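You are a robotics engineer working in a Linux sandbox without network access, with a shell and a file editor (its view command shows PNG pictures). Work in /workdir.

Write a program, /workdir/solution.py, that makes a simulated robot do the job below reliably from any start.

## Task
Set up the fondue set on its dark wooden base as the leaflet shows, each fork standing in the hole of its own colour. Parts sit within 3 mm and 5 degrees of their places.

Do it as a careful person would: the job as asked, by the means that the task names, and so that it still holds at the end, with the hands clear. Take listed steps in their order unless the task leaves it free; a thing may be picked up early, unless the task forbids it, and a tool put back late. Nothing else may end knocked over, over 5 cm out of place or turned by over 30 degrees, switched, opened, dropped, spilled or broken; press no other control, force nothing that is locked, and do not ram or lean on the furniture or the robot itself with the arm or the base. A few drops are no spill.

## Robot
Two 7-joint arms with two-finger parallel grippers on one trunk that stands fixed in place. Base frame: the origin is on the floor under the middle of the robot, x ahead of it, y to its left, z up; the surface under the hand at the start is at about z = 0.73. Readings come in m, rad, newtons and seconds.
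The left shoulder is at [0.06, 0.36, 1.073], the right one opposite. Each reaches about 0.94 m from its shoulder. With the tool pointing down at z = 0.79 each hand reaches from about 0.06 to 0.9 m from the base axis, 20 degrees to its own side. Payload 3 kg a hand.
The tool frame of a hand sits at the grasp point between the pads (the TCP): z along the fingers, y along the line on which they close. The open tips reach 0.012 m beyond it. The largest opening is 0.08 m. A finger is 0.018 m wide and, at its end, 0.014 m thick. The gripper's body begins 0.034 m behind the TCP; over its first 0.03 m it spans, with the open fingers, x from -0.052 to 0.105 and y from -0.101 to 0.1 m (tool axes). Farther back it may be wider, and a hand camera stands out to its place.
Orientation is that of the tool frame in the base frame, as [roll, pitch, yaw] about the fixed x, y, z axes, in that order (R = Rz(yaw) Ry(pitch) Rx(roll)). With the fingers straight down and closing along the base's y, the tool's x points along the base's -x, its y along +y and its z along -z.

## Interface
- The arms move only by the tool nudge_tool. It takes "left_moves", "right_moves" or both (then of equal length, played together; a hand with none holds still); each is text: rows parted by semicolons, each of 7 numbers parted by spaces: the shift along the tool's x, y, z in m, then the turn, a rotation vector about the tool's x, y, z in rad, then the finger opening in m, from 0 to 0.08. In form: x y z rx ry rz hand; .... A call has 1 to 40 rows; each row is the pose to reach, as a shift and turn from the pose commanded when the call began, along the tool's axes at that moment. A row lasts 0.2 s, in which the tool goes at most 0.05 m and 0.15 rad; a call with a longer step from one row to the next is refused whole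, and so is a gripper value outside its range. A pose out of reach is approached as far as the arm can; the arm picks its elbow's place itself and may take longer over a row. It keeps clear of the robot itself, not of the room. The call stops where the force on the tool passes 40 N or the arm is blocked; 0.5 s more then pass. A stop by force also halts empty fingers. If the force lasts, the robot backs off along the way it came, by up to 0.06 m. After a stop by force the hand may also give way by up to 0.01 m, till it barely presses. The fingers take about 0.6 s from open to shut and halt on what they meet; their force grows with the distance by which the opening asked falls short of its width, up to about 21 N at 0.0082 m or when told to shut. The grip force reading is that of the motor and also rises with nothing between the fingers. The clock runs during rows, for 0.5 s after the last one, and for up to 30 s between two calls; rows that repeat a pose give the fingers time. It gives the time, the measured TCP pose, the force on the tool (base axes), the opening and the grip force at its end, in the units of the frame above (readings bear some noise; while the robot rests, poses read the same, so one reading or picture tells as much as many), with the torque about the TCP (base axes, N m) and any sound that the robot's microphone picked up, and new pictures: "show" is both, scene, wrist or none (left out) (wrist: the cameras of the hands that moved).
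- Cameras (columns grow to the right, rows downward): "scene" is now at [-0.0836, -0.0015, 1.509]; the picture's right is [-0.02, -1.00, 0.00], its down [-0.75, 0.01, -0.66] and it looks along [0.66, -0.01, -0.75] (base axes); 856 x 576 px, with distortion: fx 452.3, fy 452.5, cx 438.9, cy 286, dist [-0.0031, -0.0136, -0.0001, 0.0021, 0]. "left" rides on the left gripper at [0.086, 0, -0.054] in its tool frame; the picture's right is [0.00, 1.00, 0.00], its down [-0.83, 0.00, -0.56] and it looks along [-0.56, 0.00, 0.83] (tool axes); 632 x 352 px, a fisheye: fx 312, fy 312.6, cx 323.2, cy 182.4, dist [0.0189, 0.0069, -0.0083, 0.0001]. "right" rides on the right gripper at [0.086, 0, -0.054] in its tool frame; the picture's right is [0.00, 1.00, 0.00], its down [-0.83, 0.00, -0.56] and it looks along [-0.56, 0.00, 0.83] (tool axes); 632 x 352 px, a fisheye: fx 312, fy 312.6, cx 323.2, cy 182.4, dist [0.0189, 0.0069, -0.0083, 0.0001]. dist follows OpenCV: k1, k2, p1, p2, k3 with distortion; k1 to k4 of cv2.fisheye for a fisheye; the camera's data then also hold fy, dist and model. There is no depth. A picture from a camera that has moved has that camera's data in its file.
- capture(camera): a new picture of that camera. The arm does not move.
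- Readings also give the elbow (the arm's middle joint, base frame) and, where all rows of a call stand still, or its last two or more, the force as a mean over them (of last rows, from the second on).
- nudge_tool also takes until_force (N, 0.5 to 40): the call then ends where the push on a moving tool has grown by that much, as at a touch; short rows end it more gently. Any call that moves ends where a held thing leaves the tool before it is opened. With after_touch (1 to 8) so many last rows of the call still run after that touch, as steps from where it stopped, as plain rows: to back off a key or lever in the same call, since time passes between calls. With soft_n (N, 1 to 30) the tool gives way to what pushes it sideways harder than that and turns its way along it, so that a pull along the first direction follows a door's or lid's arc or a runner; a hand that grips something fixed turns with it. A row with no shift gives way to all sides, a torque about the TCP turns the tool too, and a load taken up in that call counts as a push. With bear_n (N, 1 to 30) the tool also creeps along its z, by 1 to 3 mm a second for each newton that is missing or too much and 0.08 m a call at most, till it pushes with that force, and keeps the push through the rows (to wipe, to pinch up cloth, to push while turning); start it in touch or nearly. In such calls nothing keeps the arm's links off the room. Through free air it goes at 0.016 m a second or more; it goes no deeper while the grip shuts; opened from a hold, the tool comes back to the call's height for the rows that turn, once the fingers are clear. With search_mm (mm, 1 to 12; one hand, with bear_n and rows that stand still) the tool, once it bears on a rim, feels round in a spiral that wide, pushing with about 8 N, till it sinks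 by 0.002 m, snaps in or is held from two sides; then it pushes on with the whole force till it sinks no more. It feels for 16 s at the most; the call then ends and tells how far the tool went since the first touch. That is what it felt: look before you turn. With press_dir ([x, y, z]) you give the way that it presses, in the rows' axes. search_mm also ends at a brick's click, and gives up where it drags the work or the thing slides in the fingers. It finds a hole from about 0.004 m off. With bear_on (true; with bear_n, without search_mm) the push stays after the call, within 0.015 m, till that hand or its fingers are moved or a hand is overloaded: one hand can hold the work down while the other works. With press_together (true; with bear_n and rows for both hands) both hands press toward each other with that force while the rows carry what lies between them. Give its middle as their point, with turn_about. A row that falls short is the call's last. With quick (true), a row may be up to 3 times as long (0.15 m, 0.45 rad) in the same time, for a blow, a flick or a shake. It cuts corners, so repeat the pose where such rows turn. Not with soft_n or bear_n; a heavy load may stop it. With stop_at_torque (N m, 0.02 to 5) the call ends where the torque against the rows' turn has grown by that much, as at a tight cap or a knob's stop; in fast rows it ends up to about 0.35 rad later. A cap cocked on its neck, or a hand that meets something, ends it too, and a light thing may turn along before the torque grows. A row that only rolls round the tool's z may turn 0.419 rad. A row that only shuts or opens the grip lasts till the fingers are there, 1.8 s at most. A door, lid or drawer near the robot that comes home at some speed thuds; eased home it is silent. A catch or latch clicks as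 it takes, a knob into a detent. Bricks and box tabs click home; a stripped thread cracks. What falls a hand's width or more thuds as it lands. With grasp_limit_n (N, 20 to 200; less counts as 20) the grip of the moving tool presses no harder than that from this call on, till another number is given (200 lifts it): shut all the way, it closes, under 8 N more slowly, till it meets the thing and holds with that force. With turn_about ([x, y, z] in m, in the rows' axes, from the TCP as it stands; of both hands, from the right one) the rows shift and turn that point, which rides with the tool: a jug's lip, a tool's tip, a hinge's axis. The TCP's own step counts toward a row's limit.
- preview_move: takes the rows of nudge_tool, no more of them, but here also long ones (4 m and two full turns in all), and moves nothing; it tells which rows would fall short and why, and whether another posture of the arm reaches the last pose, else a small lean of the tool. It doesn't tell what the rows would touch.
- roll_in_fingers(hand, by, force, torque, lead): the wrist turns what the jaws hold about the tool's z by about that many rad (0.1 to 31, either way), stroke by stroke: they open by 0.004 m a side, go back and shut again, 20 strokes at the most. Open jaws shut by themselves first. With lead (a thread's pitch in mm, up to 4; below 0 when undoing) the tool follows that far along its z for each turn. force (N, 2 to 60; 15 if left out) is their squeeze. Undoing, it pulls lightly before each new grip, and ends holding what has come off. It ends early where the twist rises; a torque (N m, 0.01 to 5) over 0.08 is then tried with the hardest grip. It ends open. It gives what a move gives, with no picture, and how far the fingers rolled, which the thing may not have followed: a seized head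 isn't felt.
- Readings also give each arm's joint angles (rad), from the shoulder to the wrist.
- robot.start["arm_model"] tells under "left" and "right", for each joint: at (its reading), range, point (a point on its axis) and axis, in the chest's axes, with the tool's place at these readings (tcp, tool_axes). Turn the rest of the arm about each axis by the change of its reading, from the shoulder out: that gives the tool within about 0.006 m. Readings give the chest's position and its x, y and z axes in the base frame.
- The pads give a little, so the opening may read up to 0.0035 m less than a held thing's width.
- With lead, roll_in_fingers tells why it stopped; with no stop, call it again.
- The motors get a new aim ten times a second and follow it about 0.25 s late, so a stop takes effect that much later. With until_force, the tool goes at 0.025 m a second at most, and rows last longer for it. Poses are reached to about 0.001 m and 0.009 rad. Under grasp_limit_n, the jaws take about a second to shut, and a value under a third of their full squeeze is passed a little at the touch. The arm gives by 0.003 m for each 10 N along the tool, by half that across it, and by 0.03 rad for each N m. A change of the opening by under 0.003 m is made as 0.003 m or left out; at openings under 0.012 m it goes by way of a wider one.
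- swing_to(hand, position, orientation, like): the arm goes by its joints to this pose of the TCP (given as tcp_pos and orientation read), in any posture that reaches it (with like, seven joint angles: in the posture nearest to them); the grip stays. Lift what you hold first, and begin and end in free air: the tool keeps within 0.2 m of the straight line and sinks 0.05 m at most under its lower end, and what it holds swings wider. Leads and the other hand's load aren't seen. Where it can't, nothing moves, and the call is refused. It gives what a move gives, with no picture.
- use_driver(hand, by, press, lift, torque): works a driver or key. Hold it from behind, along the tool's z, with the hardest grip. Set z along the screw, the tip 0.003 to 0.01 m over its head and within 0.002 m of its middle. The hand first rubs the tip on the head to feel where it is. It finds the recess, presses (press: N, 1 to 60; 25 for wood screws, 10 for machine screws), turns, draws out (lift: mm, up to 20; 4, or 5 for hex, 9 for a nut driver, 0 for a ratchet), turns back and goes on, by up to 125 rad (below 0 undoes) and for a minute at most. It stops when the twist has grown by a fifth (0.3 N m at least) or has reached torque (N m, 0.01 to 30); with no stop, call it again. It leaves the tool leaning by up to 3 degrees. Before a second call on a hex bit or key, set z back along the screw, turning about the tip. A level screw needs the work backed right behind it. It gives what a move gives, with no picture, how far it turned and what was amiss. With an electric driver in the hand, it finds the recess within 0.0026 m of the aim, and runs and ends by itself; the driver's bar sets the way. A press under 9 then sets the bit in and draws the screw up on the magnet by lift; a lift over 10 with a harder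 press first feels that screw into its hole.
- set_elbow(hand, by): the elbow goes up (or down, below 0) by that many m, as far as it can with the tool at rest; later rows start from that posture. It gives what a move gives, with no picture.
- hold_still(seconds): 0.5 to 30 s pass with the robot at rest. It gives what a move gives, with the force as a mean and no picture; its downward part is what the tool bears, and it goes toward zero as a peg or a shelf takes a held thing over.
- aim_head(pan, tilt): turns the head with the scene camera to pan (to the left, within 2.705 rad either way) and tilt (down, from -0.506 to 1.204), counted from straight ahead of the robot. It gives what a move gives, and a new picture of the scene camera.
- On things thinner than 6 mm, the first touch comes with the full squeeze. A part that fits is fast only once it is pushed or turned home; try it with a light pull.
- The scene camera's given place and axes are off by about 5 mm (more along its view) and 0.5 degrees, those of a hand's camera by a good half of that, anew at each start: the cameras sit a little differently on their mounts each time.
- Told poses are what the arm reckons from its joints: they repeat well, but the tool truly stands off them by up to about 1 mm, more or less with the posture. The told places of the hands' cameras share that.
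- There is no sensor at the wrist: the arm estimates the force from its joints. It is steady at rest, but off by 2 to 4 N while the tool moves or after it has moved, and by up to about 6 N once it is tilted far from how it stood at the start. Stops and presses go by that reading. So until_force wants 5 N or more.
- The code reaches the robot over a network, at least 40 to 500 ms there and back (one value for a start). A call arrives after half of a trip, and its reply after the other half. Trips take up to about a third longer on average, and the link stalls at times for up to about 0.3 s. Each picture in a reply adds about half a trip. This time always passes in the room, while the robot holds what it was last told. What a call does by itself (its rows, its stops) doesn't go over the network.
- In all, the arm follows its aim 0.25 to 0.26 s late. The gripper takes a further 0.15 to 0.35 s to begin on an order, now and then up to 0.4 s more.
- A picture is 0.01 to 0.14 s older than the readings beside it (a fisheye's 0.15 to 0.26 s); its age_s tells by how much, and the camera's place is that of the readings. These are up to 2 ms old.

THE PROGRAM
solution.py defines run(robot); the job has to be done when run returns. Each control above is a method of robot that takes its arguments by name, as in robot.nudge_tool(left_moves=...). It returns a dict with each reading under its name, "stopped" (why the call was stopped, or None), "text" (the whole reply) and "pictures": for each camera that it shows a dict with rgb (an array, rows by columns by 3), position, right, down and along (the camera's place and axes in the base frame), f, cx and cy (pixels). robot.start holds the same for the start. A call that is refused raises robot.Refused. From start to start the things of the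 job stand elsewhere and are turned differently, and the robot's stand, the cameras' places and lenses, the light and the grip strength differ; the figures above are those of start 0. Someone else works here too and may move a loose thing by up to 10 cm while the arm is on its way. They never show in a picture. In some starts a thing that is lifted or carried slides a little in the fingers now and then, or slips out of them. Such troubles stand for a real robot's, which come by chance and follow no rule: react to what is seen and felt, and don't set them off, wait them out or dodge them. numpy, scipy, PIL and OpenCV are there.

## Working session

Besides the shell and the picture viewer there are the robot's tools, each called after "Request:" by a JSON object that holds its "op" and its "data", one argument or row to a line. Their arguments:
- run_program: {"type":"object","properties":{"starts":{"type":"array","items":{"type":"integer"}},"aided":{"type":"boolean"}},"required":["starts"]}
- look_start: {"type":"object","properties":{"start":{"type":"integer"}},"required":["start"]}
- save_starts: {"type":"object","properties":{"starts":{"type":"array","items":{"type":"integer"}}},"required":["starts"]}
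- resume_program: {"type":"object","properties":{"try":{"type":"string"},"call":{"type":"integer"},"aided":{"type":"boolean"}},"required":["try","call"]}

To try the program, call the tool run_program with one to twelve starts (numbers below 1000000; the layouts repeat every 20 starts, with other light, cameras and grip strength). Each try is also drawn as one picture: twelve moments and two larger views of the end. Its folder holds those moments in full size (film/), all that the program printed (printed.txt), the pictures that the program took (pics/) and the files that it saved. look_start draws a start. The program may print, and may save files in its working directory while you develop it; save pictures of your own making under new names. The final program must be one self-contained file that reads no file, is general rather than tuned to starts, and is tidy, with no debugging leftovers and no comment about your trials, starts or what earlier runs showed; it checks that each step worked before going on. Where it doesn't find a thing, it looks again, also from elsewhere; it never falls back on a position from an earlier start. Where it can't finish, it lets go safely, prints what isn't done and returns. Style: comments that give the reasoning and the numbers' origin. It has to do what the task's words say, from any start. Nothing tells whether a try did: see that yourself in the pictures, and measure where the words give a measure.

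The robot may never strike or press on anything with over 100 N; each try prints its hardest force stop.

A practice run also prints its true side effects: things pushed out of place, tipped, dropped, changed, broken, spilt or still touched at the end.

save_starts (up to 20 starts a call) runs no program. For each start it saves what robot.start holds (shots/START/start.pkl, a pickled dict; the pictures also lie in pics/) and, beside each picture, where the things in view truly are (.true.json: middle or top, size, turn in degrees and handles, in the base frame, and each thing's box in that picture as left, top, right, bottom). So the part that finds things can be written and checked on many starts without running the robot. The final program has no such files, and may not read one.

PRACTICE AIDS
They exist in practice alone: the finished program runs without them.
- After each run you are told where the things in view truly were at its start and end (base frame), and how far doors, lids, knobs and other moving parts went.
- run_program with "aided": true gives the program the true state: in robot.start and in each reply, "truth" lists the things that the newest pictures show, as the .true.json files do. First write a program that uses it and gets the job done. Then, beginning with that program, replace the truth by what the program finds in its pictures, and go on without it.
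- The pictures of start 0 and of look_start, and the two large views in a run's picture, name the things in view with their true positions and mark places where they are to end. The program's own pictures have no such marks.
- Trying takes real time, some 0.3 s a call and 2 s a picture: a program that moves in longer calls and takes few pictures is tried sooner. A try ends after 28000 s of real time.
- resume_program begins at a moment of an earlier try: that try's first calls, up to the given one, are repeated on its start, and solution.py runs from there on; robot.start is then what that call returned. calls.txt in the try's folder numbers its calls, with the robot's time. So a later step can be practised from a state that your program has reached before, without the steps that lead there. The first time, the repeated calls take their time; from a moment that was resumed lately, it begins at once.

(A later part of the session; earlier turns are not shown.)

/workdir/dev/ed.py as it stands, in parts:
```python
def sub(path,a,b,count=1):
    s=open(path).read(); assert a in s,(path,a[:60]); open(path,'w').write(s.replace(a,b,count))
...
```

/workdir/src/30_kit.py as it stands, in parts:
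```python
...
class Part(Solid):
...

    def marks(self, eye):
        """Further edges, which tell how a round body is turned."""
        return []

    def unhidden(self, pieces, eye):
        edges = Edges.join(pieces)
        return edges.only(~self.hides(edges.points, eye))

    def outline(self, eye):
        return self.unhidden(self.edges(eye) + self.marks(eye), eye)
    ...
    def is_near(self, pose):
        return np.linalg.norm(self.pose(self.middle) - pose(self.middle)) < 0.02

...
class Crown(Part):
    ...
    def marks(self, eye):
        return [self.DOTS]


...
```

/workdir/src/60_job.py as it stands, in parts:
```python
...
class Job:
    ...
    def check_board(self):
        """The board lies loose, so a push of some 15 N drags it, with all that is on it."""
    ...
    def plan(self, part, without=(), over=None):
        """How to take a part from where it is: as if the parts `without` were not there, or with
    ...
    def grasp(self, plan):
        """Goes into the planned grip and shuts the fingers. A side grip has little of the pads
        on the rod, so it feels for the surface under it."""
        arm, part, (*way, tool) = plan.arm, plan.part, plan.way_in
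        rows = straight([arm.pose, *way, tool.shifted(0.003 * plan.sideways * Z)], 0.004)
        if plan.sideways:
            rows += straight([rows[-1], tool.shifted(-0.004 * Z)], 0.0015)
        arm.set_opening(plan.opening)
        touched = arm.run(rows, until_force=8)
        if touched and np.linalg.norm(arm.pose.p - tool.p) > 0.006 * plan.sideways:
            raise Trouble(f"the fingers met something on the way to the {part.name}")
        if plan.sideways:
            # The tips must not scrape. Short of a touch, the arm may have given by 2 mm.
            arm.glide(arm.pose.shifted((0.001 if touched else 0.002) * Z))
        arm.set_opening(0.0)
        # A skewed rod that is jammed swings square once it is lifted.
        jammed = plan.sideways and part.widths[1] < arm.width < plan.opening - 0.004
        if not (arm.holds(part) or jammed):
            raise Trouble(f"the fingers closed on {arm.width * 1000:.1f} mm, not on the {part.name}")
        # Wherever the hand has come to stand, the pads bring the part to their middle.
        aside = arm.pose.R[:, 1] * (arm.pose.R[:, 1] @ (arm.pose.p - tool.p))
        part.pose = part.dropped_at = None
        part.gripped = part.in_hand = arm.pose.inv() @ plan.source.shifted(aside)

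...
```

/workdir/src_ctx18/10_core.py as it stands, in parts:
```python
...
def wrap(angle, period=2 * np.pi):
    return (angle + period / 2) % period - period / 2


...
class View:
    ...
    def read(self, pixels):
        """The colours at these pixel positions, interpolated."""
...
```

```bash
cd /workdir; cat dev/ed.py; python - <<'E'
exec(open('dev/ed.py').read())
sub(K,'''    def marks(self, eye):
        return [self.DOTS]
''','''    def marks(self, eye):
        return [self.DOTS]

    def can_grip(self, p, R, askew):
        """Its neck grips like an octagon. Held 15 degrees off a corner, it rolls onto a flat as it
        is set down. The corners don't show, but they stand on dots or midway between two, so pads
        that close 7.5 degrees beside a dot are either on a flat or next to a corner."""
        return np.abs(wrap(np.arctan2(R[..., 1, 1], R[..., 0, 1]), np.pi / 12)) > np.pi / 48
''')
sub(J,'''        if plan.sideways:
            self.check_board()

    def square_up''','''        if plan.sideways:
            self.check_board()
        elif part.is_near(part.seat) and part.misfit > 1:
            part.failed_grips.append(plan.tool)         # the same grip would do as badly again

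    def square_up''')
E
grep -n "def wrap" -A4 src/10_core.py; grep -n "can_grip" src/*.py; sed -n 330,460p src/30_kit.py
```

```text
def sub(path,a,b,count=1):
    s=open(path).read(); assert a in s,(path,a[:60]); open(path,'w').write(s.replace(a,b,count))
def cut(path,a,b,new):
    s=open(path).read(); i=s.index(a); j=s.index(b,i) if b else len(s); open(path,'w').write(s[:i]+new+s[j:])
C,S,K,T,M,J=['/workdir/src/%s.py'%n for n in ('10_core','20_space','30_kit','40_table','50_moves','60_job')]
45:def wrap(angle, period=2 * np.pi):
46-    return (angle + period / 2) % period - period / 2
47-
48-
49-def heading(angle):
src/30_kit.py:206:    def can_grip(self, p, R, askew):
src/30_kit.py:268:    def can_grip(self, p, R, askew):
src/30_kit.py:293:    def can_grip(self, p, R, askew):
src/30_kit.py:320:    def can_grip(self, p, R, askew):
src/30_kit.py:440:    def can_grip(self, p, R, askew):
src/50_moves.py:35:        self.allowed = part.can_grip(p, R, askew) | self.sideways
    grip_radius, grip_height, widths, opening, sink = 0.0415, 0.0225, (0.0008, 0.0075), 0.026, 0.0065
    leans, over_flange = (-22.5, 22.5), True

    def edges(self, eye):
        return [rim(0.076, 0.008, 1, 1, eye, count=96), rim(0.076, 0.006, 1, -1, eye, count=96),
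                rim(0.043, 0.0235, 1, 1, eye, crease=ANY), circle(0.0399, 0.0235)]


class Rod(Part):
    """A part that stands only in a socket. One that has fallen is taken from the side, and the
    other hand then takes it from there as if it stood."""

    barrel = ()                 # radius, bottom and top of its thick stretch
    holds = ()                  # the heights at which it is held out to the other hand

    @property
    def barrel_middle(self):
        return np.mean(self.barrel[1:]) * Z

    def likeness(self, colours):
        """A measure that is higher on its barrel than on what is around."""
        raise NotImplementedError

    def side_grips(self, to_hand_over):
        """Tool poses across it, which stop the finger tips 1.5 mm short of what it lies on. For
        the other hand to take it, the camera and the hand's lean must keep away from its top."""
        holds = self.holds if to_hand_over else np.arange(0.008, self.height - 0.005, 0.02)
        grips, body = [], KDTree(self.surface)
        for z, side, degrees in itertools.product(holds, (1, -1), range(45, 136, 15)):
            if not to_hand_over or degrees >= 75 and z + 0.11 < self.grip_height or (
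                    degrees >= 90 and side == 1):
                lean = np.radians(degrees)
                short = tip_depth(lean - np.pi / 2) - self.barrel[0] + 0.0015
                grips.append(Pose((-side * short, 0, z), tool_turn(0, side * lean)))
        return [grip for grip in grips if body.query(grip(HAND_SKIN))[0].min() > 0.008]


class Leg(Rod):
    shape = ([(0.0, 0.00375, 0.0, 0.087), (0.0, 0.0073, 0.008, 0.079)],)
    barrel = (0.0073, 0.008, 0.079)
    patch, blueness = ((0.0073, 0.03), (0.0073, 0.055)), GREY
    grip_height, widths, opening, sink = 0.060, (0.011, 0.018), 0.030, 0.008
    sockets = (*LEG_SLOTS, *(LEG_HOLES - sink * Z))
    holds = (0.018, 0.028)

    def edges(self, eye):
        return [flanks(0.0073, 0.010, 0.077, eye, DARK_INSIDE, 24),
                rim(0.0073, 0.008, 1, -1, eye, DARK_INSIDE, count=32),
                rim(0.0073, 0.079, 1, 1, eye, DARK_INSIDE, ANY, count=32)]

    def likeness(self, colours):
        return -np.log(colours.mean(-1) + 10) - 2 * np.linalg.norm(tint_of(colours), axis=-1)

    def readings(self, pose):
        return [pose, pose @ Pose(self.height * Z, rot(np.pi * X))][:1 + (pose.tilt > UPSET)]


class Fork(Rod):
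    shape = ([(0.0, 0.0052, 0.0, 0.088), (0.0, 0.002, 0.088, 0.165)],
             [((-0.004, -0.0004, 0.165), (0.004, 0.0004, 0.194))])
    barrel = (0.0052, 0.0, 0.088)
    patch = ((0.001, 0.045), (0.001, 0.06), (0.001, 0.075))
    period = np.pi
    grip_height, widths, opening, sink = 0.175, (0.0008, 0.012), 0.018, 0.035
    leans = (-30, 22.5)         # beyond these its lower end is behind the pads, or out of the picture
    sockets = (*FORK_SLOTS, *(FORK_HOLES - sink * Z))
    holds = (0.01, 0.025, 0.04, 0.055, 0.075, 0.11)
    STEM = Solid(shape[0])
    # The head is a Y of wire. Its two branches show well; the tines are mostly between the pads.
    BRANCHES = [Pose(0.165 * Z, rot(slant * Y)) for slant in (0.29, -0.29)]
    HEAD = (0.0081, 0.0027)     # what the fingers read across both tines, and on their flat
    tint = None                 # of its handle, once that has been seen

    def edges(self, eye):
        # It is seen against the holes and their paint, whose rims must not pass for its own.
        contrast = ANY if self.tint is None else -unit(self.tint)
        return [flanks(0.0052, 0.003, 0.085, eye, contrast, 16),
                rim(0.0051, 0.0, 1, -1, eye, contrast, count=32),
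                rim(0.0052, 0.0882, 1, 1, eye, contrast, count=32)]

    @property
    def top_shows(self):
        """The branches serve where its turn is known and the pads don't lie flat on them."""
        return not self.askew and (self.pose is not None or abs(self.gripped.R[1, 1]) < 0.5)

    def marks(self, eye):
        """Its steel: the shaft and the branches."""
        if not self.top_shows:
            return [flanks(0.002, 0.1, 0.16, eye, count=16)]
        branches = [flanks(0.0012, 0.005, 0.0095, pose.inv()(eye), count=8).placed(pose)
                    for pose in self.BRANCHES]
        return [flanks(0.002, 0.1, 0.16, eye, count=10), *branches]

    def unhidden(self, pieces, eye):
        edges = Edges.join(pieces)
        return edges.only(~self.STEM.hides(edges.points, eye))

    def likeness(self, colours):
        tints, hue = tint_of(colours), unit(self.tint)
        return np.maximum(tints @ hue - np.linalg.norm(np.cross(tints, hue), axis=-1), 0)

    def has_colour(self, colour, fit):
        """Its thin edges are matched by chance more often, so more of them and its colour must be
        in sight. The glossy handle mirrors the wood, which moves its hue by up to 35 degrees and
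        takes up to a third of its tint; steel has under half."""
        if fit.support < 0.55 or colour is None:
            return False
        return self.tint is None or tint_of(colour) @ unit(self.tint) > max(
            np.cos(np.radians(42)) * np.linalg.norm(tint_of(colour)), 0.5 * np.linalg.norm(self.tint))

    def can_grip(self, p, R, askew):
        """Across both tines, which keeps it from turning; if it may be askew, by their flat, as
        the pads then turn it square, and with little lean, which gives the best view of it."""
        return (np.abs(R[..., int(askew), 1]) > 0.999) & (R[..., 2, 2] < -0.95 * askew)

    def readings(self, pose):
        return [spun(pose, turn) for turn in np.arange(6 if self.fallen else 1) * np.pi / 6]

    def feel_turn(self, width):
        """Friction can hold the head skewed between the pads. Which way is not felt, so the two
        are tried in turn; from the width across the tines on, it is nearer to that than to flat."""
        across, flat = self.HEAD
        self.askew &= width > flat + 0.0013
        if not self.askew:
            return 0.0
        if width > across - 0.0003:
            return np.pi / 2
        skew = np.arcsin(width / np.hypot(across, flat)) - np.arctan2(flat, across)
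        return (-1) ** self.tries * skew
```

```bash
cd /workdir; grep -v "fit.*base" runs/047_start628/log.txt | awk '/#6[0-9] /{on=1} on' | cut -c1-190 | head -150
```

```text
   #60 t225 R rows 13 {'show': 'wrist'} -> p [625.7 166.3 984. ] F [-2.3  1.2 -0.6] w 17.8 e4/0 
      fit[49] fork sup 0.97 view 0.75 p [624.3 167.8 738.6] d [-0.8 -0.6 -0. ] tilt 0.4 yaw 90.1 marks 1.00/44 | vs truth [-0.2 -0.7 -0.4] tilt 0.0 yaw 90.0
   plan fork right score 0.65 merit 0.70 lean 15 grip [ -0.   0. 175.] target [-127.  -50.   10.]
   GRASP fork right score 0.65 merit 0.70 lean 15 grip [ -0.   0. 175.] target [-127.  -50.   10.]
   #61 t230 R rows 25 {'until_force': 8} -> p [624.9 168.6 914.4] F [-1.2  1.6 -0.3] w 17.8 e13/0 
   #62 t232 R rows 3 {} -> p [624.9 168.6 914.5] F [-1.2  1.7 -0.2] w 8.0 e13/0 
   #63 t235 R rows 11 {'show': 'wrist'} -> p [625.  168.4 979.8] F [-1.8  3.3 -0.2] w 8.0 e10/0 
      fit[50] fork sup 0.96 view 1.00 p [624.9 167.8 803.6] d [0. 0. 0.] tilt 0.4 yaw 90.2 kept tcp [ -0.    0.3 175.9] best 0.94 [0.5 0.2 0.4] marks 0.97/52 | vs truth [ 0.4 -0.7 -0.4] tilt
INSERT fork
   #64 t239 R rows 12 {} -> p [724.4  62.9 990.1] F [-0.9  0.5  0.6] w 8.0 e10/0 
   #65 t240 R rows 7 {} -> p [719.8  13.3 990.2] F [-1.5  2.5 -1.4] w 22.0 e11/0 
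   #66 t242 R rows 3 {} -> p [719.5  13.4 989.9] F [-2.2  2.3 -1.4] w 0.0 e11/0 
PRACTICE DROP
   #67 t244 R rows 3 {} -> p [719.5  13.4 990. ] F [-2.2  2.3 -1.4] w 17.8 e11/0 
   #68 t246 R rows 10 {'show': 'wrist'} -> p [ 719.3   13.1 1060.3] F [-1.1  2.4 -0.5] w 17.8 e9/0 
      fit[51] fork sup 0.34 view 0.63 p [701.7  12.8 784.2] d [-3.7  0.1 -0. ] tilt 0.0 yaw 90.0 loose marks 0.62/32 NOSHOW | vs truth [ 76.7 -72.1  45.2] tilt 0.0 yaw 90.0
   find fork False 3s
fork: practice drop
CHECK_BOARD 
   #69 t256 R rows 29 {} -> p [ 418.5 -620.1 1119.5] F [-2.2  0.9  0.2] w 17.8 e88/-11 
   #70 swing_to {'hand': 'right', 'position': [0.4185, -0.6201, 1.1195], 'orientation': [3.14, 0.0, 2.539], 'like': [-0.6, -0.4, 0.0, 2.3, 0.0, 1.0, 0.0]}
   #71 capture {'camera': 'scene'}
REVIEW 
CARRY fork
SEEK fork
   #72 t266 L rows 27 {'show': 'wrist'} -> p [ 648.3   54.1 1030.2] F [1.4 1.  0.2] w 80.1 e19/0 
   find fork True 4s
      fit[52] fork sup 0.87 view 0.95 p [646.8  84.  750.1] d [ 0. -0.  0.] tilt 92.5 yaw -16.8 FOUND marks 0.99/32 | vs truth [-0.1 -0.8  1. ] tilt 90.0 yaw 162.0
CONFIRM fork
   #73 t273 L rows 12 {'show': 'wrist'} -> p [508.    9.9 914.2] F [ 1.5 -0.8 -1.5] w 80.1 e9/0 
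      fit[53] fork sup 0.55 view 0.77 p [646.4  84.  746.9] d [-3.4 -0.5 -0.5] tilt 91.7 yaw -16.3 loose marks 0.71/32 | vs truth [ 0.2 -1.1 -1. ] tilt 90.0 yaw 162.0
   #74 t276 L rows 7 {'show': 'wrist'} -> p [577.1 -16.4 938.8] F [ 1.8  1.  -0.1] w 80.1 e15/0 
      fit[54] fork sup 0.75 view 0.77 p [650.8  84.9 740.6] d [0. 0. 0.] tilt 90.3 yaw -17.5 LOCATE True first 0.91 dihedral 26 marks 0.50/32 | vs truth [ 2.6  0.4 -5. ] tilt 90.0 yaw 162.0
   plan fork left score -1.00 merit -9.00 lean 90 grip [ -0.   0. 175.] target [-127.  -50.   10.]
   plan fork left score -1.00 merit -9.00 lean 90 grip [ -0.   0. 175.] target [-127.  -50.   10.]
   plan fork left score -1.00 merit -9.00 lean 90 grip [ -0.   0. 175.] target [-127.  -50.   10.]
   plan fork left score -1.00 merit -9.00 lean 90 grip [ -0.   0. 175.] target [-127.  -50.   10.]
DRAW_OUT fork
TAKE_APART fork
   plan fork left score -1.00 merit -9.00 lean 90 grip [ -0.   0. 175.] target [269. 152.   0.]
fork: no grip on the fork had room and reach
CHECK_BOARD 
   #75 t312 L rows 29 {} -> p [ 422.1  621.6 1119. ] F [2.1 0.6 0. ] w 80.1 e64/-6 
   #76 swing_to {'hand': 'left', 'position': [0.4221, 0.6216, 1.119], 'orientation': [-3.135, -0.002, -2.545], 'like': [-0.6, -0.4, 0.0, 2.3, 0.0, 1.0, 0.0]}
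   #77 capture {'camera': 'scene'}
REVIEW 
CARRY fork
SEEK fork
   #78 t321 R rows 27 {'show': 'wrist'} -> p [551.2 -49.1 932.3] F [-1.6  1.3 -0.9] w 17.8 e52/-4 
   find fork True 3s
      fit[55] fork sup 0.77 view 0.80 p [647.2  83.4 744.5] d [-0. -0. -0.] tilt 90.0 yaw -16.5 FOUND marks 0.97/32 | vs truth [ 0.6 -1.6 -0.5] tilt 90.0 yaw 162.0
CONFIRM fork
   #79 t330 R rows 25 {} -> p [ 417.  -620.4 1120.2] F [-1.2  1.7 -1.3] w 17.8 e0/0 
   #80 t336 L rows 29 {'show': 'wrist'} -> p [510.9   7.7 910.4] F [ 1.9  0.2 -2.1] w 80.1 e80/-12 
      fit[56] fork sup 0.65 view 0.77 p [648.2  84.2 744.3] d [0.7 0.7 0.1] tilt 90.0 yaw -16.4 loose marks 0.75/32 | vs truth [ 1.8 -0.9 -0.7] tilt 90.0 yaw 162.0
   #81 t339 L rows 7 {'show': 'wrist'} -> p [577.3 -16.5 937.6] F [0.3 1.1 0.8] w 80.1 e97/-19 
      fit[57] fork sup 0.76 view 0.88 p [650.3  83.6 742.4] d [0. 0. 0.] tilt 88.5 yaw -18.1 LOCATE True first 0.66 dihedral 27 marks 0.56/32 | vs truth [ 1.1 -0.5  0. ] tilt 90.0 yaw 162.0
   plan fork left score 0.33 merit -0.70 lean 13 HANDOVER grip [-0. 10. 55.] target [169. 258. 252.]
   #82 t342 L rows 3 {} -> p [577.4 -16.4 937.7] F [0.3 1.1 1. ] w 18.5 e97/-19 
   #83 t347 L rows 21 {} -> p [629.9  28.1 888.3] F [1.1 0.4 0.5] w 18.5 e147/-50 
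   #84 t349 L rows 6 {'show': 'wrist'} -> p [633.8  31.3 824.4] F [1.8 1.1 1.2] w 18.5 e151/-54 
      fit[58] fork sup 0.95 view 0.90 p [648.5  82.6 741.5] d [-1.8 -1.  -0.9] tilt 88.6 yaw -17.8 loose marks 1.00/32 | vs truth [-0.1 -1.7 -1.1] tilt 90.0 yaw 162.0
   plan fork left score -1.00 merit -9.00 lean 89 grip [ -0.   0. 175.] target [-127.  -50.   10.]
   plan fork right score 1.00 merit -0.26 lean 16 LAY o26 grip [ -0.  10. 128.] target [-340.  102.    5.]
   #85 t358 R rows 3 {} -> p [ 417.5 -620.1 1120.2] F [-2.   2.7 -0.8] w 25.9 e0/0 
   #86 t365 L rows 32 {} -> p [ 420.4  620.3 1120.1] F [ 2.3  0.5 -0.9] w 18.5 e196/-56 
   #87 swing_to {'hand': 'left', 'position': [0.4204, 0.6203, 1.1201], 'orientation': [-3.142, -0.006, -2.536], 'like': [-0.6, -0.4, 0.0, 2.3, 0.0, 1.0, 0.0]}
   #88 t377 R rows 30 {'show': 'wrist'} -> p [609.1 -40.1 822.4] F [-2.9  2.1 -0.5] w 25.9 e77/-14 
      fit[59] fork sup 0.78 view 0.60 p [650.4  84.  742.8] d [1.9 1.4 1.4] tilt 88.6 yaw -18.0 loose marks 0.68/32 | vs truth [ 1.4 -0.2  0.3] tilt 90.0 yaw 162.0
   plan fork right score 1.00 merit -0.17 lean 16 LAY o26 grip [ -0.  10. 128.] target [-340.  102.    5.]
   GRASP fork right score 1.00 merit -0.17 lean 16 LAY o26 grip [ -0.  10. 128.] target [-340.  102.    5.]
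   #89 t386 R rows 25 {'until_force': 8} -> p [610.8 -36.8 753.3] F [-2.   3.3  0. ] w 25.9 e76/-15 
   #90 t386 R rows 1 {} -> p [610.5 -36.8 755.4] F [-2.5  2.2 -2.3] w 25.9 e76/-15 
   #91 t388 R rows 3 {} -> p [611.9 -36.8 759.4] F [-2.7  1.5  4.8] w 5.9 TOUCH e77/-15 clock: 387.7 | left_tcp_pos: [0.4202, 0.6202, 1.1202] | left_orientation: [-3.141, -0.005, -2.541] | l
   #92 t390 R rows 3 {} -> p [611.7 -37.  760.1] F [-0.7  1.8 -0.9] w 17.8 e76/-14 
   #93 t392 R rows 10 {'show': 'wrist'} -> p [610.8 -37.6 827.5] F [-3.2  2.6 -1.2] w 17.8 e73/-13 
      fit[60] fork sup 0.70 view 0.42 p [652.   84.5 744.3] d [1.9 0.7 0. ] tilt 90.0 yaw -21.9 loose marks 0.66/32 NOSHOW | vs truth [0.8 0.5 0.4] tilt 90.0 yaw -22.0
   find fork False 2s
fork: stopped in row 1 (right hand): the force on the tool passed its limit at 40 N (the readings are from after the stop); the commanded pose is now the measured one
CHECK_BOARD 
   #94 t402 R rows 33 {} -> p [ 419.6 -619.8 1120.9] F [-1.9  3.1 -0.5] w 17.8 e0/0 
   #95 capture {'camera': 'scene'}
REVIEW 
CARRY fork
SEEK fork
   #96 t409 R rows 27 {'show': 'wrist'} -> p [548.4 -49.8 936.8] F [-0.8  2.6 -1. ] w 17.8 e46/-4 
   find fork True 4s
      fit[61] fork sup 0.78 view 0.78 p [648.9  84.4 744.4] d [ 0. -0.  0.] tilt 89.8 yaw -20.3 FOUND marks 0.94/32 | vs truth [ 0.2 -0.6  0.7] tilt 90.0 yaw -22.0
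CONFIRM fork
   #97 t419 R rows 25 {} -> p [ 418.8 -620.8 1120.4] F [-2.4  2.7 -0.7] w 17.8 e2/0 
   #98 t425 L rows 29 {'show': 'wrist'} -> p [508.    9.9 909.6] F [ 0.6  1.5 -0.5] w 18.5 e80/-12 
      fit[62] fork sup 0.66 view 0.75 p [649.4  84.9 744.6] d [0.7 0.5 0.1] tilt 90.0 yaw -20.2 loose marks 0.76/32 | vs truth [ 0.9 -0.1  0.6] tilt 90.0 yaw -22.0
   #99 t428 L rows 7 {'show': 'wrist'} -> p [575.8 -15.  938.3] F [ 0.4  0.8 -0.5] w 18.5 e102/-21 
      fit[63] fork sup 0.77 view 0.89 p [652.   84.  741.9] d [ 0. -0.  0.] tilt 88.3 yaw -22.0 LOCATE True first 0.63 dihedral 28 marks 0.53/32 | vs truth [0.7 0.1 0.7] tilt 90.0 yaw -22.0
   plan fork left score 0.33 merit -0.70 lean 13 HANDOVER grip [-0. 10. 55.] target [169. 258. 252.]
   #100 set_elbow {'hand': 'left', 'by': 0.02137980747917312}
   #101 t436 L rows 21 {} -> p [628.   29.8 888.3] F [1.7 1.1 1.1] w 18.5 e92/-19 
   #102 t438 L rows 6 {'show': 'wrist'} -> p [632.3  33.4 824.5] F [2.9 0.8 1. ] w 18.5 e97/-22 
      fit[64] fork sup 0.91 view 0.90 p [650.6  83.1 741.3] d [-1.4 -0.9 -0.6] tilt 88.4 yaw -21.7 loose marks 1.00/32 | vs truth [-0.2 -1.1  0. ] tilt 90.0 yaw -22.0
   plan fork left score 0.33 merit -0.60 lean 13 HANDOVER grip [-0. 10. 55.] target [169. 258. 252.]
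   GRASP fork left score 0.33 merit -0.60 lean 13 HANDOVER grip [-0. 10. 55.] target [169. 258. 252.]
   #103 t444 L rows 24 {'until_force': 8} -> p [631.3  32.4 753.6] F [0.  2.  0.1] w 18.5 TOUCH e95/-22 
   #104 t445 L rows 1 {} -> p [630.3  32.3 754.7] F [0.1 1.1 1. ] w 18.5 e95/-22 
   #105 t446 L rows 3 {} -> p [630.2  32.3 754.7] F [0.2 1.2 0.9] w 9.5 e95/-22 
   way_out [0. 0. 3.]
   #106 t450 L rows 11 {'until_force': 20, 'show': 'wrist'} -> p [630.6  32.4 822.5] F [ 1.8  1.3 -0.7] w 9.5 e93/-20 
      fit[65] fork sup 0.84 view 0.46 p [651.1  83.9 816.8] d [0.7 0.8 7.2] tilt 92.9 yaw -21.6 held tcp [-0.3  9.  55.3] best 0.84 [ 0. -0.  0.] marks 0.00/0 | vs truth [ 0.1 -1.  -0. ] til
HAND_OVER 
   #107 set_elbow {'hand': 'left', 'by': 0.02142993570634988}
   #108 t456 L rows 17 {'show': 'wrist'} -> p [ 519.4   36.5 1036.7] F [ 1.5 -1.2 -3.5] w 9.5 e2/0 
      fit[66] fork sup 0.76 view 0.46 p [519.5  69.1 991.7] d [-0. -0.  0.] tilt 45.2 yaw 0.0 kept tcp [-0.3  9.  55.3] best 0.74 [ 0.  -2.3 -1.4] marks 0.00/0 | vs truth [ 0.  -1.7  0.1] ti
   #109 t458 R rows 3 {} -> p [ 419.1 -620.4 1120.2] F [-1.   2.5  0.1] w 25.9 e2/0 
   #110 t464 R rows 24 {'show': 'wrist'} -> p [ 518.1 -104.1 1164. ] F [-2.2  2.9  1.9] w 25.9 e13/0 
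      fit[67] fork sup 0.85 view 1.00 p [521.   65.6 987.3] d [ 1.5 -3.5 -4.4] tilt 43.1 yaw -0.3 loose marks 0.93/32 | vs truth [ 0.3 -2.7 -1.9] tilt 42.0 yaw -70.0
   #111 t466 R rows 3 {'show': 'wrist'} -> p [ 515.7 -102.2 1166.4] F [-1.3  2.   0.9] w 25.9 e15/0 
      fit[68] fork sup 0.80 view 1.00 p [520.8  65.2 987. ] d [-0.1 -0.3 -0.3] tilt 42.4 yaw -0.2 loose marks 0.66/32 | vs truth [ 0.6 -2.2 -1.3] tilt 42.0 yaw -70.0
   GRASP fork right score 0.43 merit 0.03 lean 30 grip [ -0.   0. 175.] target [-127.  -50.   10.]
   #112 t471 R rows 19 {'until_force': 8} -> p [ 517.8  -52.6 1116.5] F [-0.1  1.4 -0.6] w 25.9 e8/0 
   #113 t472 R rows 3 {} -> p [ 517.7  -52.6 1116.5] F [-0.7  1.7 -0.7] w 7.3 e8/0 
   #114 t474 L rows 3 {} -> p [ 519.5   36.4 1036.6] F [ 1.3 -0.6 -3.2] w 18.5 e2/0 
   #115 t476 L rows 7 {} -> p [ 519.6   76.2 1094.6] F [ 0.6 -1.  -3.3] w 18.5 e23/-1 
   #116 t479 R rows 11 {'show': 'wrist'} -> p [ 517.9  -52.6 1181.7] F [-1.3  2.6 -1.5] w 2.4 e11/0 
      fit[69] fork sup 0.85 view 0.95 p [ 522.6   65.3 1051.7] d [ 1.5 -0.4 -0.3] tilt 41.7 yaw 59.7 held tcp [ -2.3   0.1 175.1] best 0.84 [0. 0. 0.] marks 0.89/27 | vs truth [ 2.1 -0.1  0.
INSERT fork
   #117 t484 L rows 23 {} -> p [ 417.9  619.6 1117.9] F [ 0.9  0.  -0.7] w 18.5 e32/0 
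   #118 t489 R rows 21 {} -> p [ 815.2 -217.3 1005. ] F [-1.5  1.1 -0.1] w 2.4 e2/0 
   #119 t490 R rows 3 {'show': 'wrist'} -> p [ 827.  -224.7  991. ] F [-2.3  1.7 -0.1] w 2.4 e4/0 
      fit[70] fork sup 0.91 view 0.96 p [ 829.9 -226.2  815.6] d [ 1.5  1.3 -0. ] tilt 0.9 yaw -89.7 held tcp [ -0.6   0.3 175.1] best 0.93 [-0. -0.  0.] marks 0.91/28 | vs truth [0.7 0.5 0.
   #120 t493 R rows 10 {'until_force': 8, 'show': 'wrist'} -> p [ 826.7 -225.7  968.7] F [-3.2  1.5  0.5] w 2.4 e4/0 
      fit[72] fork sup 0.89 view 0.96 p [ 827.9 -226.1  793.2] d [ 0. -0.  0.] tilt 0.2 yaw -90.0 kept tcp [ -0.6   0.3 175.1] best 0.92 [-0.  -0.2 -0. ] marks 0.94/28 | vs truth [0.6 1.1 0.
   #121 t495 R rows 4 {'until_force': 8, 'show': 'wrist'} -> p [ 826.6 -225.7  963.5] F [-3.4  1.7 -0.9] w 2.4 e4/0 
      fit[74] fork sup 0.87 view 0.96 p [ 827.5 -226.1  788.1] d [ 0.  0. -0.] tilt 0.2 yaw -90.0 kept tcp [ -0.6   0.3 175.1] best 0.94 [-0.1  2.1  0.1] marks 0.94/28 | vs truth [0.3 1.  0.
   #122 t502 R rows 32 {'until_force': 6} -> p [ 826.3 -225.6  924.3] F [-2.8  1.2 -1.2] w 2.4 TOUCH e4/0 
   #123 t503 R rows 1 {} -> p [ 826.3 -225.5  925.3] F [-2.2  0.7 -1.2] w 2.4 e4/0 
   #124 t504 R rows 3 {} -> p [ 826.3 -225.5  925.4] F [-2.3  0.8  0.1] w 17.5 e4/0 
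   #125 t507 R rows 10 {'show': 'wrist'} -> p [ 826.  -225.5  995.3] F [-1.6  0.9 -1.8] w 17.5 e4/0 
      fit[77] fork sup 0.85 view 0.70 p [ 827.4 -225.9  749.1] d [ 0.3 -0.4  0. ] tilt 0.1 yaw -90.0 marks 0.97/34 | vs truth [0.4 0.8 0.1] tilt 0.0 yaw 89.0
   => fork off [-0.6 -0.4  0. ] tilt 0.1 yaw -180.0 misfit 0.24
STAND fork
CARRY fork
   plan fork right score 0.79 merit 0.84 lean 7 grip [  0.   0. 175.] target [-127.   50.   10.]
   #126 t512 R rows 19 {'show': 'wrist'} -> p [622.1 127.7 986.2] F [-3.3  0.5  0.4] w 17.5 e16/-1 
      fit[78] fork sup 0.90 view 0.75 p [625.5 126.2 738.9] d [ 0.5 -2.5 -0. ] tilt 0.1 yaw 90.0 marks 1.00/44 | vs truth [ 0.5 -0.6 -0.1] tilt 0.0 yaw 90.0
   plan fork right score 0.63 merit 0.81 lean 0 grip [  0.   0. 175.] target [-127.   50.   10.]
   GRASP fork right score 0.63 merit 0.81 lean 0 grip [  0.   0. 175.] target [-127.   50.   10.]
   #127 t518 R rows 24 {'until_force': 8} -> p [624.4 126.4 914.8] F [-2.5  1.4 -0.4] w 17.5 e20/-2 
   #128 t519 R rows 3 {} -> p [624.4 126.4 914.8] F [-2.6  1.4 -0.3] w 8.0 e20/-2 
   #129 t522 R rows 11 {'show': 'wrist'} -> p [624.5 126.8 979.6] F [-2.7  1.  -1. ] w 8.0 e18/-1 
      fit[79] fork sup 0.95 view 1.00 p [625.1 125.9 803.5] d [-0.8 -0.4  0. ] tilt 0.4 yaw 90.1 held tcp [  0.    0.8 175.9] best 0.96 [ 0.1  0.  -0.5] marks 1.00/52 | vs truth [ 0.5 -0.6 -
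INSERT fork
```

```bash
cd /workdir; grep -v "fit.*base" runs/047_start628/log.txt | awk '/#129 /{on=1} /#156 /{on=0} on' | cut -c1-190 | head -120;  grep -v "fit.*base" runs/047_start628/log.txt | awk '/#4[6-9] /{on=1} /#60 /{on=0} on' | cut -c1-190
```

```text
   #129 t522 R rows 11 {'show': 'wrist'} -> p [624.5 126.8 979.6] F [-2.7  1.  -1. ] w 8.0 e18/-1 
      fit[79] fork sup 0.95 view 1.00 p [625.1 125.9 803.5] d [-0.8 -0.4  0. ] tilt 0.4 yaw 90.1 held tcp [  0.    0.8 175.9] best 0.96 [ 0.1  0.  -0.5] marks 1.00/52 | vs truth [ 0.5 -0.6 -
INSERT fork
   #130 t524 R rows 2 {} -> p [ 623.6  126.4 1027.5] F [-1.8  2.4 -0.4] w 8.0 e15/-1 
   #131 t526 R rows 5 {} -> p [ 636.9  120.  1060. ] F [-1.7  2.3 -1.6] w 22.0 e13/0 clock: 525.8 | left_tcp_pos: [0.418, 0.6196, 1.1176] | left_orientation: [-3.135, 0.002, -2.542] | left_c
   #132 t527 R rows 3 {} -> p [ 636.9  120.  1059.9] F [-1.7  2.3 -1.6] w 0.0 e14/0 
PRACTICE DROP
   #133 t529 R rows 3 {} -> p [ 636.9  120.  1059.9] F [-1.8  2.4 -1.5] w 17.8 e14/0 
   #134 t531 R rows 10 {'show': 'wrist'} -> p [ 636.2  120.  1130.3] F [-1.2  2.9  1.1] w 17.8 e7/0 
      fit[80] fork sup 0.40 view 0.69 p [625.1 125.8 739. ] d [ 0.2 -2.9  0. ] tilt 1.5 yaw 90.0 marks 0.74/26 NOSHOW | vs truth [ -4.    0.3 -30.1] tilt 1.0 yaw 90.0
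   find fork True 4s
      fit[81] fork sup 0.96 view 0.72 p [633.5 120.9 739.3] d [-0.  0. -0.] tilt 0.5 yaw 90.0 FOUND marks 1.00/28 | vs truth [  4.4  -1.3 -29.7] tilt 1.0 yaw 90.0
fork: practice drop
CHECK_BOARD 
   #135 t543 R rows 31 {} -> p [ 419.2 -619.6 1119.5] F [-3.4  2.2  0.6] w 17.8 e57/-5 
   #136 swing_to {'hand': 'right', 'position': [0.4192, -0.6196, 1.1195], 'orientation': [3.14, 0.003, 2.539], 'like': [-0.6, -0.4, 0.0, 2.3, 0.0, 1.0, 0.0]}
   #137 capture {'camera': 'scene'}
REVIEW 
CARRY fork
   plan fork right score 1.00 merit 1.12 lean 0 grip [  0.  -0. 175.] target [-127.   50.   10.]
   #138 t547 R rows 3 {} -> p [ 419.2 -619.7 1120. ] F [-1.8  1.6 -0.3] w 25.9 e1/0 
   #139 t555 R rows 34 {'show': 'wrist'} -> p [633.6 122.9 985.5] F [-2.9  2.8 -0.5] w 25.9 e58/-12 
      fit[82] fork sup 0.92 view 1.00 p [628.7 119.7 769.3] d [3.6 3.  0. ] tilt 0.6 yaw 90.0 loose marks 1.00/32 | vs truth [-0.6 -2.3  0.3] tilt 1.0 yaw 90.0
CONFIRM fork
   #140 t558 R rows 10 {'show': 'wrist'} -> p [ 561.6   55.6 1000.6] F [-3.   0.8 -1.1] w 25.9 e68/-8 
      fit[83] fork sup 0.91 view 0.77 p [645.1 135.5 739.2] d [-1.8 -2.6 -0. ] tilt 0.4 yaw 90.0 loose marks 0.97/32 | vs truth [ 15.5  13.  -29.8] tilt 1.0 yaw 90.0
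   plan fork right score 1.00 merit 1.10 lean 7 grip [  0.  -0. 175.] target [-127.   50.   10.]
   #141 t561 R rows 7 {'show': 'wrist'} -> p [644.  136.1 984.4] F [-1.2  1.7 -1.3] w 25.9 e73/-17 
      fit[84] fork sup 0.82 view 0.74 p [634.9 129.1 739.2] d [-9.9 -6.6  0. ] tilt 0.4 yaw 90.0 loose marks 0.86/32 | vs truth [  5.2   6.3 -29.8] tilt 1.0 yaw 90.0
   plan fork right score -1.00 merit -9.00 lean 30 grip [  0.  -0. 175.] target [-127.   50.   10.]
   plan fork right score 1.00 merit 1.17 lean 0 grip [  0.  -0. 175.] target [-127.   50.   10.]
   #142 t563 R rows 3 {} -> p [643.9 136.  984.5] F [-1.2  1.6 -1.1] w 17.8 e73/-17 
   #143 t565 R rows 7 {'show': 'wrist'} -> p [633.  130.4 983.8] F [-2.8  1.5 -0.5] w 17.8 e70/-19 
      fit[85] fork sup 0.70 view 0.72 p [629.5 132.5 739.1] d [4.5 3.8 0.2] tilt 0.7 yaw 90.0 marks 0.78/32 | vs truth [  0.5  10.8 -29.9] tilt 1.0 yaw 90.0
   plan fork right score 0.98 merit 1.17 lean 1 grip [  0.   0. 175.] target [-127.   50.   10.]
   GRASP fork right score 0.98 merit 1.17 lean 1 grip [  0.   0. 175.] target [-127.   50.   10.]
   #144 t570 R rows 20 {'until_force': 8} -> p [629.6 134.7 928.5] F [-0.9  0.6 -0.3] w 17.8 TOUCH e78/-22 
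   #145 t572 R rows 9 {'show': 'wrist'} -> p [628.4 134.5 998.3] F [-3.1  2.  -0.4] w 17.8 e69/-19 
      fit[86] fork sup 0.97 view 0.73 p [630.3 130.2 739.1] d [5.3 1.5 0.1] tilt 0.6 yaw 90.0 marks 1.00/32 | vs truth [  1.2   8.8 -29.9] tilt 0.0 yaw 90.0
fork: the fingers met something on the way to the fork
CHECK_BOARD 
   #146 t580 R rows 32 {} -> p [ 415.9 -618.1 1121.6] F [-3.8  2.6 -2.3] w 17.8 e30/-1 
   #147 capture {'camera': 'scene'}
REVIEW 
CARRY fork
   plan fork right score 0.98 merit 0.65 lean 1 grip [  0.   0. 175.] target [-127.   50.   10.]
   #148 t588 R rows 34 {'show': 'wrist'} -> p [630.6 132.3 985.7] F [-3.2  3.5  0.4] w 17.8 e70/-19 
      fit[87] fork sup 0.75 view 0.72 p [630.4 131.  739.1] d [5.4 2.3 0.1] tilt 0.8 yaw 90.0 marks 0.95/32 | vs truth [  1.6   9.8 -29.9] tilt 0.0 yaw 90.0
   plan fork right score 0.99 merit 0.71 lean 7 grip [  0.   0. 175.] target [-127.   50.   10.]
   GRASP fork right score 0.99 merit 0.71 lean 7 grip [  0.   0. 175.] target [-127.   50.   10.]
   #149 t594 R rows 24 {'until_force': 8} -> p [632.2 133.2 930.1] F [-2.6  2.  -0.3] w 17.8 TOUCH e94/-27 
   #150 t596 R rows 9 {'show': 'wrist'} -> p [ 632.   133.  1000.2] F [-0.3  2.4 -0.7] w 17.8 e84/-24 
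      fit[88] fork sup 0.86 view 0.72 p [629.6 131.5 739.1] d [4.6 2.8 0.1] tilt 0.9 yaw 90.0 marks 0.90/32 | vs truth [  0.7  10.5 -29.9] tilt 0.0 yaw 90.0
fork: the fingers met something on the way to the fork
CHECK_BOARD 
   #151 t604 R rows 32 {} -> p [ 416.4 -619.6 1117.6] F [-4.3  2.4 -2.2] w 17.8 e43/-2 
   #152 capture {'camera': 'scene'}
REVIEW 
CARRY fork
   plan fork right score 0.99 merit 0.20 lean 7 grip [  0.  -0. 175.] target [-127.   50.   10.]
   #153 t613 R rows 34 {'show': 'wrist'} -> p [628.4 134.3 982.3] F [-0.2  0.7 -0.4] w 17.8 e90/-26 
      fit[89] fork sup 0.67 view 0.72 p [630.4 132.7 739.2] d [5.5 4.  0.2] tilt 1.0 yaw 90.0 marks 0.91/32 | vs truth [  1.4  12.2 -29.8] tilt 0.0 yaw 90.0
   plan fork right score 1.00 merit 0.33 lean 7 grip [  0.   0. 175.] target [-127.   50.   10.]
   GRASP fork right score 1.00 merit 0.33 lean 7 grip [  0.   0. 175.] target [-127.   50.   10.]
   #154 t617 R rows 19 {'until_force': 8} -> p [631.5 135.9 930.3] F [-3.   1.2  1. ] w 17.8 TOUCH e95/-28 
   #155 t620 R rows 9 {'show': 'wrist'} -> p [ 631.2  136.  1000. ] F [-3.4  0.5  0. ] w 17.8 e85/-24 
      fit[90] fork sup 0.91 view 0.72 p [630.  131.1 739.1] d [5.1 2.4 0.1] tilt 0.7 yaw 90.0 marks 0.97/32 | vs truth [  0.9   9.9 -29.9] tilt 0.0 yaw 90.0
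fork: the fingers met something on the way to the fork
CHECK_BOARD 
   #46 t170 R rows 17 {} -> p [753.1 -54.7 849.1] F [-1.7  3.7 -1.8] w 14.7 e56/-9 
   #47 t172 R rows 7 {} -> p [773.  -46.  849.1] F [-2.7  2.3 -0.1] w 28.7 e57/-10 
   #48 t174 R rows 3 {} -> p [773.  -46.  849.1] F [-2.7  2.2  0. ] w 0.0 e57/-10 
PRACTICE DROP
   #49 t175 R rows 3 {} -> p [773.  -46.  849.1] F [-2.6  2.2  0. ] w 30.1 e57/-10 
   #50 t178 R rows 10 {'show': 'wrist'} -> p [772.3 -45.4 919.3] F [-1.6  2.5  0.6] w 30.1 e57/-11 
      fit[42] leg sup 0.26 view 0.88 p [790.1 -77.  759. ] d [ 14.7 -32.8  -0.1] tilt 0.0 yaw 90.0 loose NOSHOW | vs truth [-40.9 -62.   36.5] tilt 90.0 yaw 61.0
   find leg True 5s
      fit[43] leg sup 0.69 view 0.81 p [ 563.7 -202.8  748.2] d [-0.  0.  0.] tilt 90.1 yaw -179.9 FOUND | vs truth [-51.4  35.7 -37.9] tilt 0.0 yaw 90.0
leg: practice drop
CHECK_BOARD 
   #51 t188 R rows 21 {} -> p [ 517.3 -460.6 1067.7] F [-1.5  3.   0. ] w 30.1 e14/0 
   #52 t191 R rows 8 {} -> p [ 418.7 -620.3 1118.8] F [-1.8  1.6 -0.9] w 30.1 e4/0 
   #53 capture {'camera': 'scene'}
REVIEW 
CARRY leg
CONFIRM leg
   #54 t198 R rows 21 {} -> p [ 561.8 -292.7  965.6] F [-3.   2.6  0.3] w 30.1 e1/0 
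   #55 t200 R rows 10 {'show': 'wrist'} -> p [ 613.5 -172.1  901.2] F [-3.4  1.4  0.2] w 30.1 e34/-1 
      fit[44] leg sup 0.69 view 0.56 p [ 559.9 -199.2  737.4] d [ 2.8  1.8 -0.2] tilt 90.0 yaw 179.9 loose NOSHOW | vs truth [-55.   39.3 -48.6] tilt 0.0 yaw 90.0
   find leg True 3s
      fit[45] leg sup 0.56 view 0.71 p [695.7  20.5 792.2] d [0. 0. 0.] tilt 91.4 yaw 93.1 FOUND | vs truth [-91.8  38.   25.1] tilt 90.0 yaw 61.0
   #56 t209 R rows 21 {} -> p [674.9  -1.5 940.8] F [-3.1  0.8  0.9] w 30.1 e1/0 
   #57 t210 R rows 5 {'show': 'wrist'} -> p [683.9  22.8 944.8] F [-3.1  3.3 -0.9] w 30.1 e7/0 
      fit[46] leg sup 0.42 view 1.00 p [694.7   2.6 805.8] d [-0. -0. -0.] tilt 89.5 yaw 89.9 LOCATE False first 0.58 dihedral 58 NOSHOW | vs truth [-92.8  17.6  40.2] tilt 90.0 yaw 61.0
   #58 t214 R rows 14 {'show': 'wrist'} -> p [723.1 -49.8 958.9] F [-3.3  1.8  0.1] w 30.1 e15/0 
      fit[47] leg sup 0.51 view 1.00 p [694.8  -1.5 790.5] d [ -2.5 -13.1  -1. ] tilt 89.9 yaw 89.9 loose NOSHOW | vs truth [-92.7  13.4  24.6] tilt 90.0 yaw 61.0
   find leg True 4s
      fit[48] leg sup 0.59 view 1.00 p [634.3 147.  768.8] d [-0.  0.  0.] tilt 0.2 yaw 90.0 FOUND | vs truth [-196.8  161.9   46.3] tilt 90.0 yaw 61.0
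   plan leg left score -34.16 merit -9.00 lean 45 grip [-0. -0. 60.] target [ 51. -30.  12.]
   plan leg left score -9.42 merit -9.00 lean 45 grip [-0. -0. 60.] target [ 51. -30.  12.]
   plan leg left score 0.33 merit -0.15 lean 45 grip [ 0.  0. 60.] target [ 51. -30.  12.]
STAND fork
CARRY fork
   plan fork right score 0.48 merit 0.49 lean 7 grip [ -0.   0. 175.] target [-127.  -50.   10.]
   #59 t221 R rows 3 {} -> p [723.1 -49.7 959. ] F [-3.5  1.8  0.1] w 17.8 e15/0 
```

```bash
cd /workdir; sed -n 1,157p src/40_table.py
```

```text
# ---------------------------------------------------------------------------------------------
# Finding things, and what is known of the table
# ---------------------------------------------------------------------------------------------

TABLE_LEVEL = 0.73              # as given; the base's fit then tells it more finely
# How far things may stand from where they are expected, as (three shifts, three turns).
BASE_FROM_AFAR = (0.008, 0.008, 0.008, 0.004, 0.004, 0.015)
BASE_FROM_NEAR = (0.002, 0.002, 0.0015, 0.004, 0.004, 0.006)
BESIDE_BOARD = (0.025, 0.015, 0.004, 0.01, 0.01, 0.03)
IN_SOCKET = (0.003, 0.003, 0.001, 0.02, 0.02, 0.03)
ON_END = (0.008, 0.008, 0.001, 0.01, 0.01, 0)
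LYING = (0.005, 0.002, 0.008, 0.03, 0.1, 0)     # x across the rod and level, z along it
LOCATED = (0.002, 0.002, 0.002, 0.01, 0.01, 0)
# What one picture leaves open of a rod's pose, with z along the line of sight and x across the rod.
ONE_SIDED = (0.0015, 0.003, 0.015, 0.2, 0.02, 0.02)
HELD_UP = (0.003, 0.003, 0.003, 0.025, 0.025, 0)
# A lost part may be anywhere this near to where it was last known, and stand on a block.
DOUBT = Solid([(0.0, 0.07, BLOCK_TOP, BLOCK_TOP)]).points(FINE)


def slopes(view, places):
    """The picture redrawn on a grid of places, as if all that it shows lay in their plane: for
    each colour, the slope of its logarithm, as a complex number."""
    pixels = view.project(places)
    shade = np.log(view.read(pixels) + 25)
    slope = cv2.Sobel(shade, -1, 0, 1) + 1j * cv2.Sobel(shade, -1, 1, 0)
    return slope * view.frames(pixels)[..., None]


def peaks(scores, count):
    """The cells of the highest peaks that stand at least 2 cm apart."""
    cells = np.argwhere((scores >= cv2.dilate(scores, np.ones((17, 17)))) & (scores > 0))
    return [tuple(cell) for cell in cells[np.argsort(-scores[tuple(cells.T)])[:count]]]


def cell_place(cell, z):
    return np.append(HeightMap.ORIGIN + np.multiply(cell, HeightMap.CELL), z)


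def roundness(view, circles, places, axis=Z):
    """For each of a grid of places, how well the picture's edges run round it on these circles
    (radius, height along `axis`)."""
    votes = 0
    for radius, z in circles:
        slope = slopes(view, places + z * axis)
        # Squaring a slope doubles its angle, so it counts the same whichever side is lighter.
        edges = np.sum(slope ** 2, -1) / (np.sum(np.abs(slope) ** 2, -1) + 0.5)
        offsets = grid(*[(radius + 0.008, HeightMap.CELL)] * 2) @ [1, 1j]
        band = np.exp(-0.5 * ((np.abs(offsets) - radius) / 0.002) ** 2)
        ring = band / band.sum() * np.exp(2j * np.angle(offsets))
        votes += (cv2.filter2D(edges.real.astype(np.float32), -1, ring.real)
                  + cv2.filter2D(edges.imag.astype(np.float32), -1, ring.imag))
    return votes


def bars(view, rod, level, where):
    """The places and directions of the clearest bars of a rod's colour and size at this level,
    among the cells `where`."""
    radius, bottom, top = rod.barrel
    pixels = view.project(HeightMap.places(level))
    likeness = rod.likeness(view.read(pixels)).astype(np.float32)
    offsets = grid(*[((top - bottom) / 2, HeightMap.CELL)] * 2) @ [1, 1j]
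    angles, scores = np.radians(np.arange(0, 180, 7.5)), []
    for angle in angles:
        local = offsets * np.exp(-1j * angle)
        strips = [np.exp(-0.5 * ((local.imag - side * (radius + 0.007)) / 0.002) ** 2)
                  * (np.abs(local.real) < 0.4 * (top - bottom)) for side in (0, 1, -1)]
        middle, left, right = (cv2.filter2D(likeness, -1, strip / strip.sum()) for strip in strips)
        scores.append(middle - np.maximum(left, right))
    scores = np.array(scores) * view.frames(pixels) * where
    return [(cell_place(cell, level), heading(angles[np.argmax(scores[:, cell[0], cell[1]])]))
            for cell in peaks(scores.max(0) - scores.max() / 4, 12)]


def resting(floor, rod, place, way, eye):
    """The poses, lowest first, in which a rod rests on the floor and looks, from `eye`, as if its
    barrel were at `place` and it pointed along `way`; straight up stands for a rod on end. One
    picture tells a thin thing's distance and pitch poorly, so each pitch is slid along the line of
    sight as far as it can go. It rests where the end that stops it changes."""
    radius, bottom, top = rod.barrel
    spine = np.arange(0, rod.height, 0.004)
    radii = np.where((spine >= bottom) & (spine < top), radius, 0.002)
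    sight, centre = unit(place - eye), rod.surface.mean(0)
    slides = place + np.arange(-0.25, 0.1, 0.0005)[:, None, None] * sight
    slides = slides[np.logical_and.accumulate(floor.gap(slides) > 0)]
    across = unit(np.cross(way, sight))
    level = unit(np.cross(across, Z) * (np.cross(across, Z) @ way))
    pitches, poses, ends = np.radians(np.arange(-75, 76, 2.5)), [], []
    for axis in [Z] if way is Z else [rot(pitch * across) @ level for pitch in pitches]:
        underside = (np.outer(spine - rod.barrel_middle[2], axis)
                     - np.outer(radii, Z) * np.hypot(*axis[:2]))
        R = upright((0, 0, 0), np.arctan2(axis[1], axis[0]) + np.pi / 2).R @ rot(np.arccos(axis[2]) * X)
        for middle in slides[floor.gap(underside + slides) > 0][-1:]:
            poses.append(Pose(middle[0] - R @ rod.barrel_middle, R))
            gaps = floor.gap((underside + middle + 0.0005 * sight)[:, None])
            ends.append(spine[np.argmin(gaps)] > centre[2])
    heights = np.array([pose(centre)[2] for pose in poses])
    picks = {i + int(heights[i + 1] < heights[i]) for i in np.flatnonzero(np.diff(ends))}
    return [poses[i] for rank, i in enumerate(np.argsort(heights)) if i in picks or rank == 0][:3]


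def fit_rod(view, rod, pose, sigma):
    """Fits a rod that is in no socket, and so may be turned about its barrel's middle."""
    return search([view], rod.outline, Guess(pose, sigma, pose @ Pose(rod.barrel_middle)))


def one_sided(rod, pose, eye):
    """The guess at a rod's pose that is left by one picture, taken from `eye`."""
    sight = unit(pose(rod.barrel_middle) - eye)
    across = unit(np.cross(pose.axis, sight))
    axes = np.column_stack([across, np.cross(sight, across), sight])
    return Guess(pose, ONE_SIDED, Pose(pose(rod.barrel_middle), axes))


def triangulate(views, rod, pose):
    """The first view tells the plane through its camera in which a rod lies. Of all shifts and
    turns in that plane, this is the one at which every view shows the barrel's colour best."""
    guess = one_sided(rod, pose, views[0].pose.p)
    x = grid((0, 1), (0.015, 0.003), (0.1, 0.004), (1.2, 0.04), (0, 1), (0, 1)).reshape(-1, 6)
    spine = guess.relative(np.linspace(*rod.barrel[1:], 12)[:, None] * Z)
    points = guess.frame(carried(spine, x[:, :3], Rotation.from_rotvec(x[:, 3:]).as_matrix()))
    scores = sum(rod.likeness(view.read(view.project(points))).mean(-1) for view in views)
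    return guess.at(x[np.argmax(scores)])


def base_guesses(view):
    """Poses at which six round marks lie like the base's paint rings."""
    level = TABLE_LEVEL + BOARD_THICKNESS
    marks = roundness(view, [(PAINT_RADIUS, BLOCK_TOP), (FORK_HOLE_RADIUS, BLOCK_TOP)],
                      HeightMap.places(level))
    marks = cv2.dilate(marks, np.ones((3, 3)))
    yaws, scores = np.radians(np.arange(0, 180, 2)), []
    for yaw in yaws:
        steps = np.round(FORK_HOLES @ rot(yaw * Z).T / HeightMap.CELL).astype(int)[:, :2]
        scores.append(sum(np.roll(marks, -step, (0, 1)) for step in steps))
    scores = np.array(scores)
    return [upright(cell_place(cell, level), yaws[np.argmax(scores[:, cell[0], cell[1]])] + end)
            for cell in peaks(scores.max(0), 3) for end in (0, np.pi)]


def find_base(view):
    """The best fit of base and board anywhere in a picture from afar."""
    return max((search([view], base_outline, Guess(pose, [0.006, 0.006, 0.006, 0, 0, 0.02]))
                for pose in base_guesses(view)), key=lambda fit: fit.support)


def find_leaflet(view, base):
    """The leaflet stands along the side of the board that bears the racks, facing it."""
    side = BOARD[1][1] + LEAFLET_DEPTH + 0.01
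    guesses = [Guess(base @ upright((x, side, -BOARD_THICKNESS), np.pi), BESIDE_BOARD)
               for x in np.linspace(-0.35, 0.35, 15)]
    return max((search([view], leaflet_outline, guess) for guess in guesses),
               key=lambda fit: fit.merit * fit.in_view).pose
```

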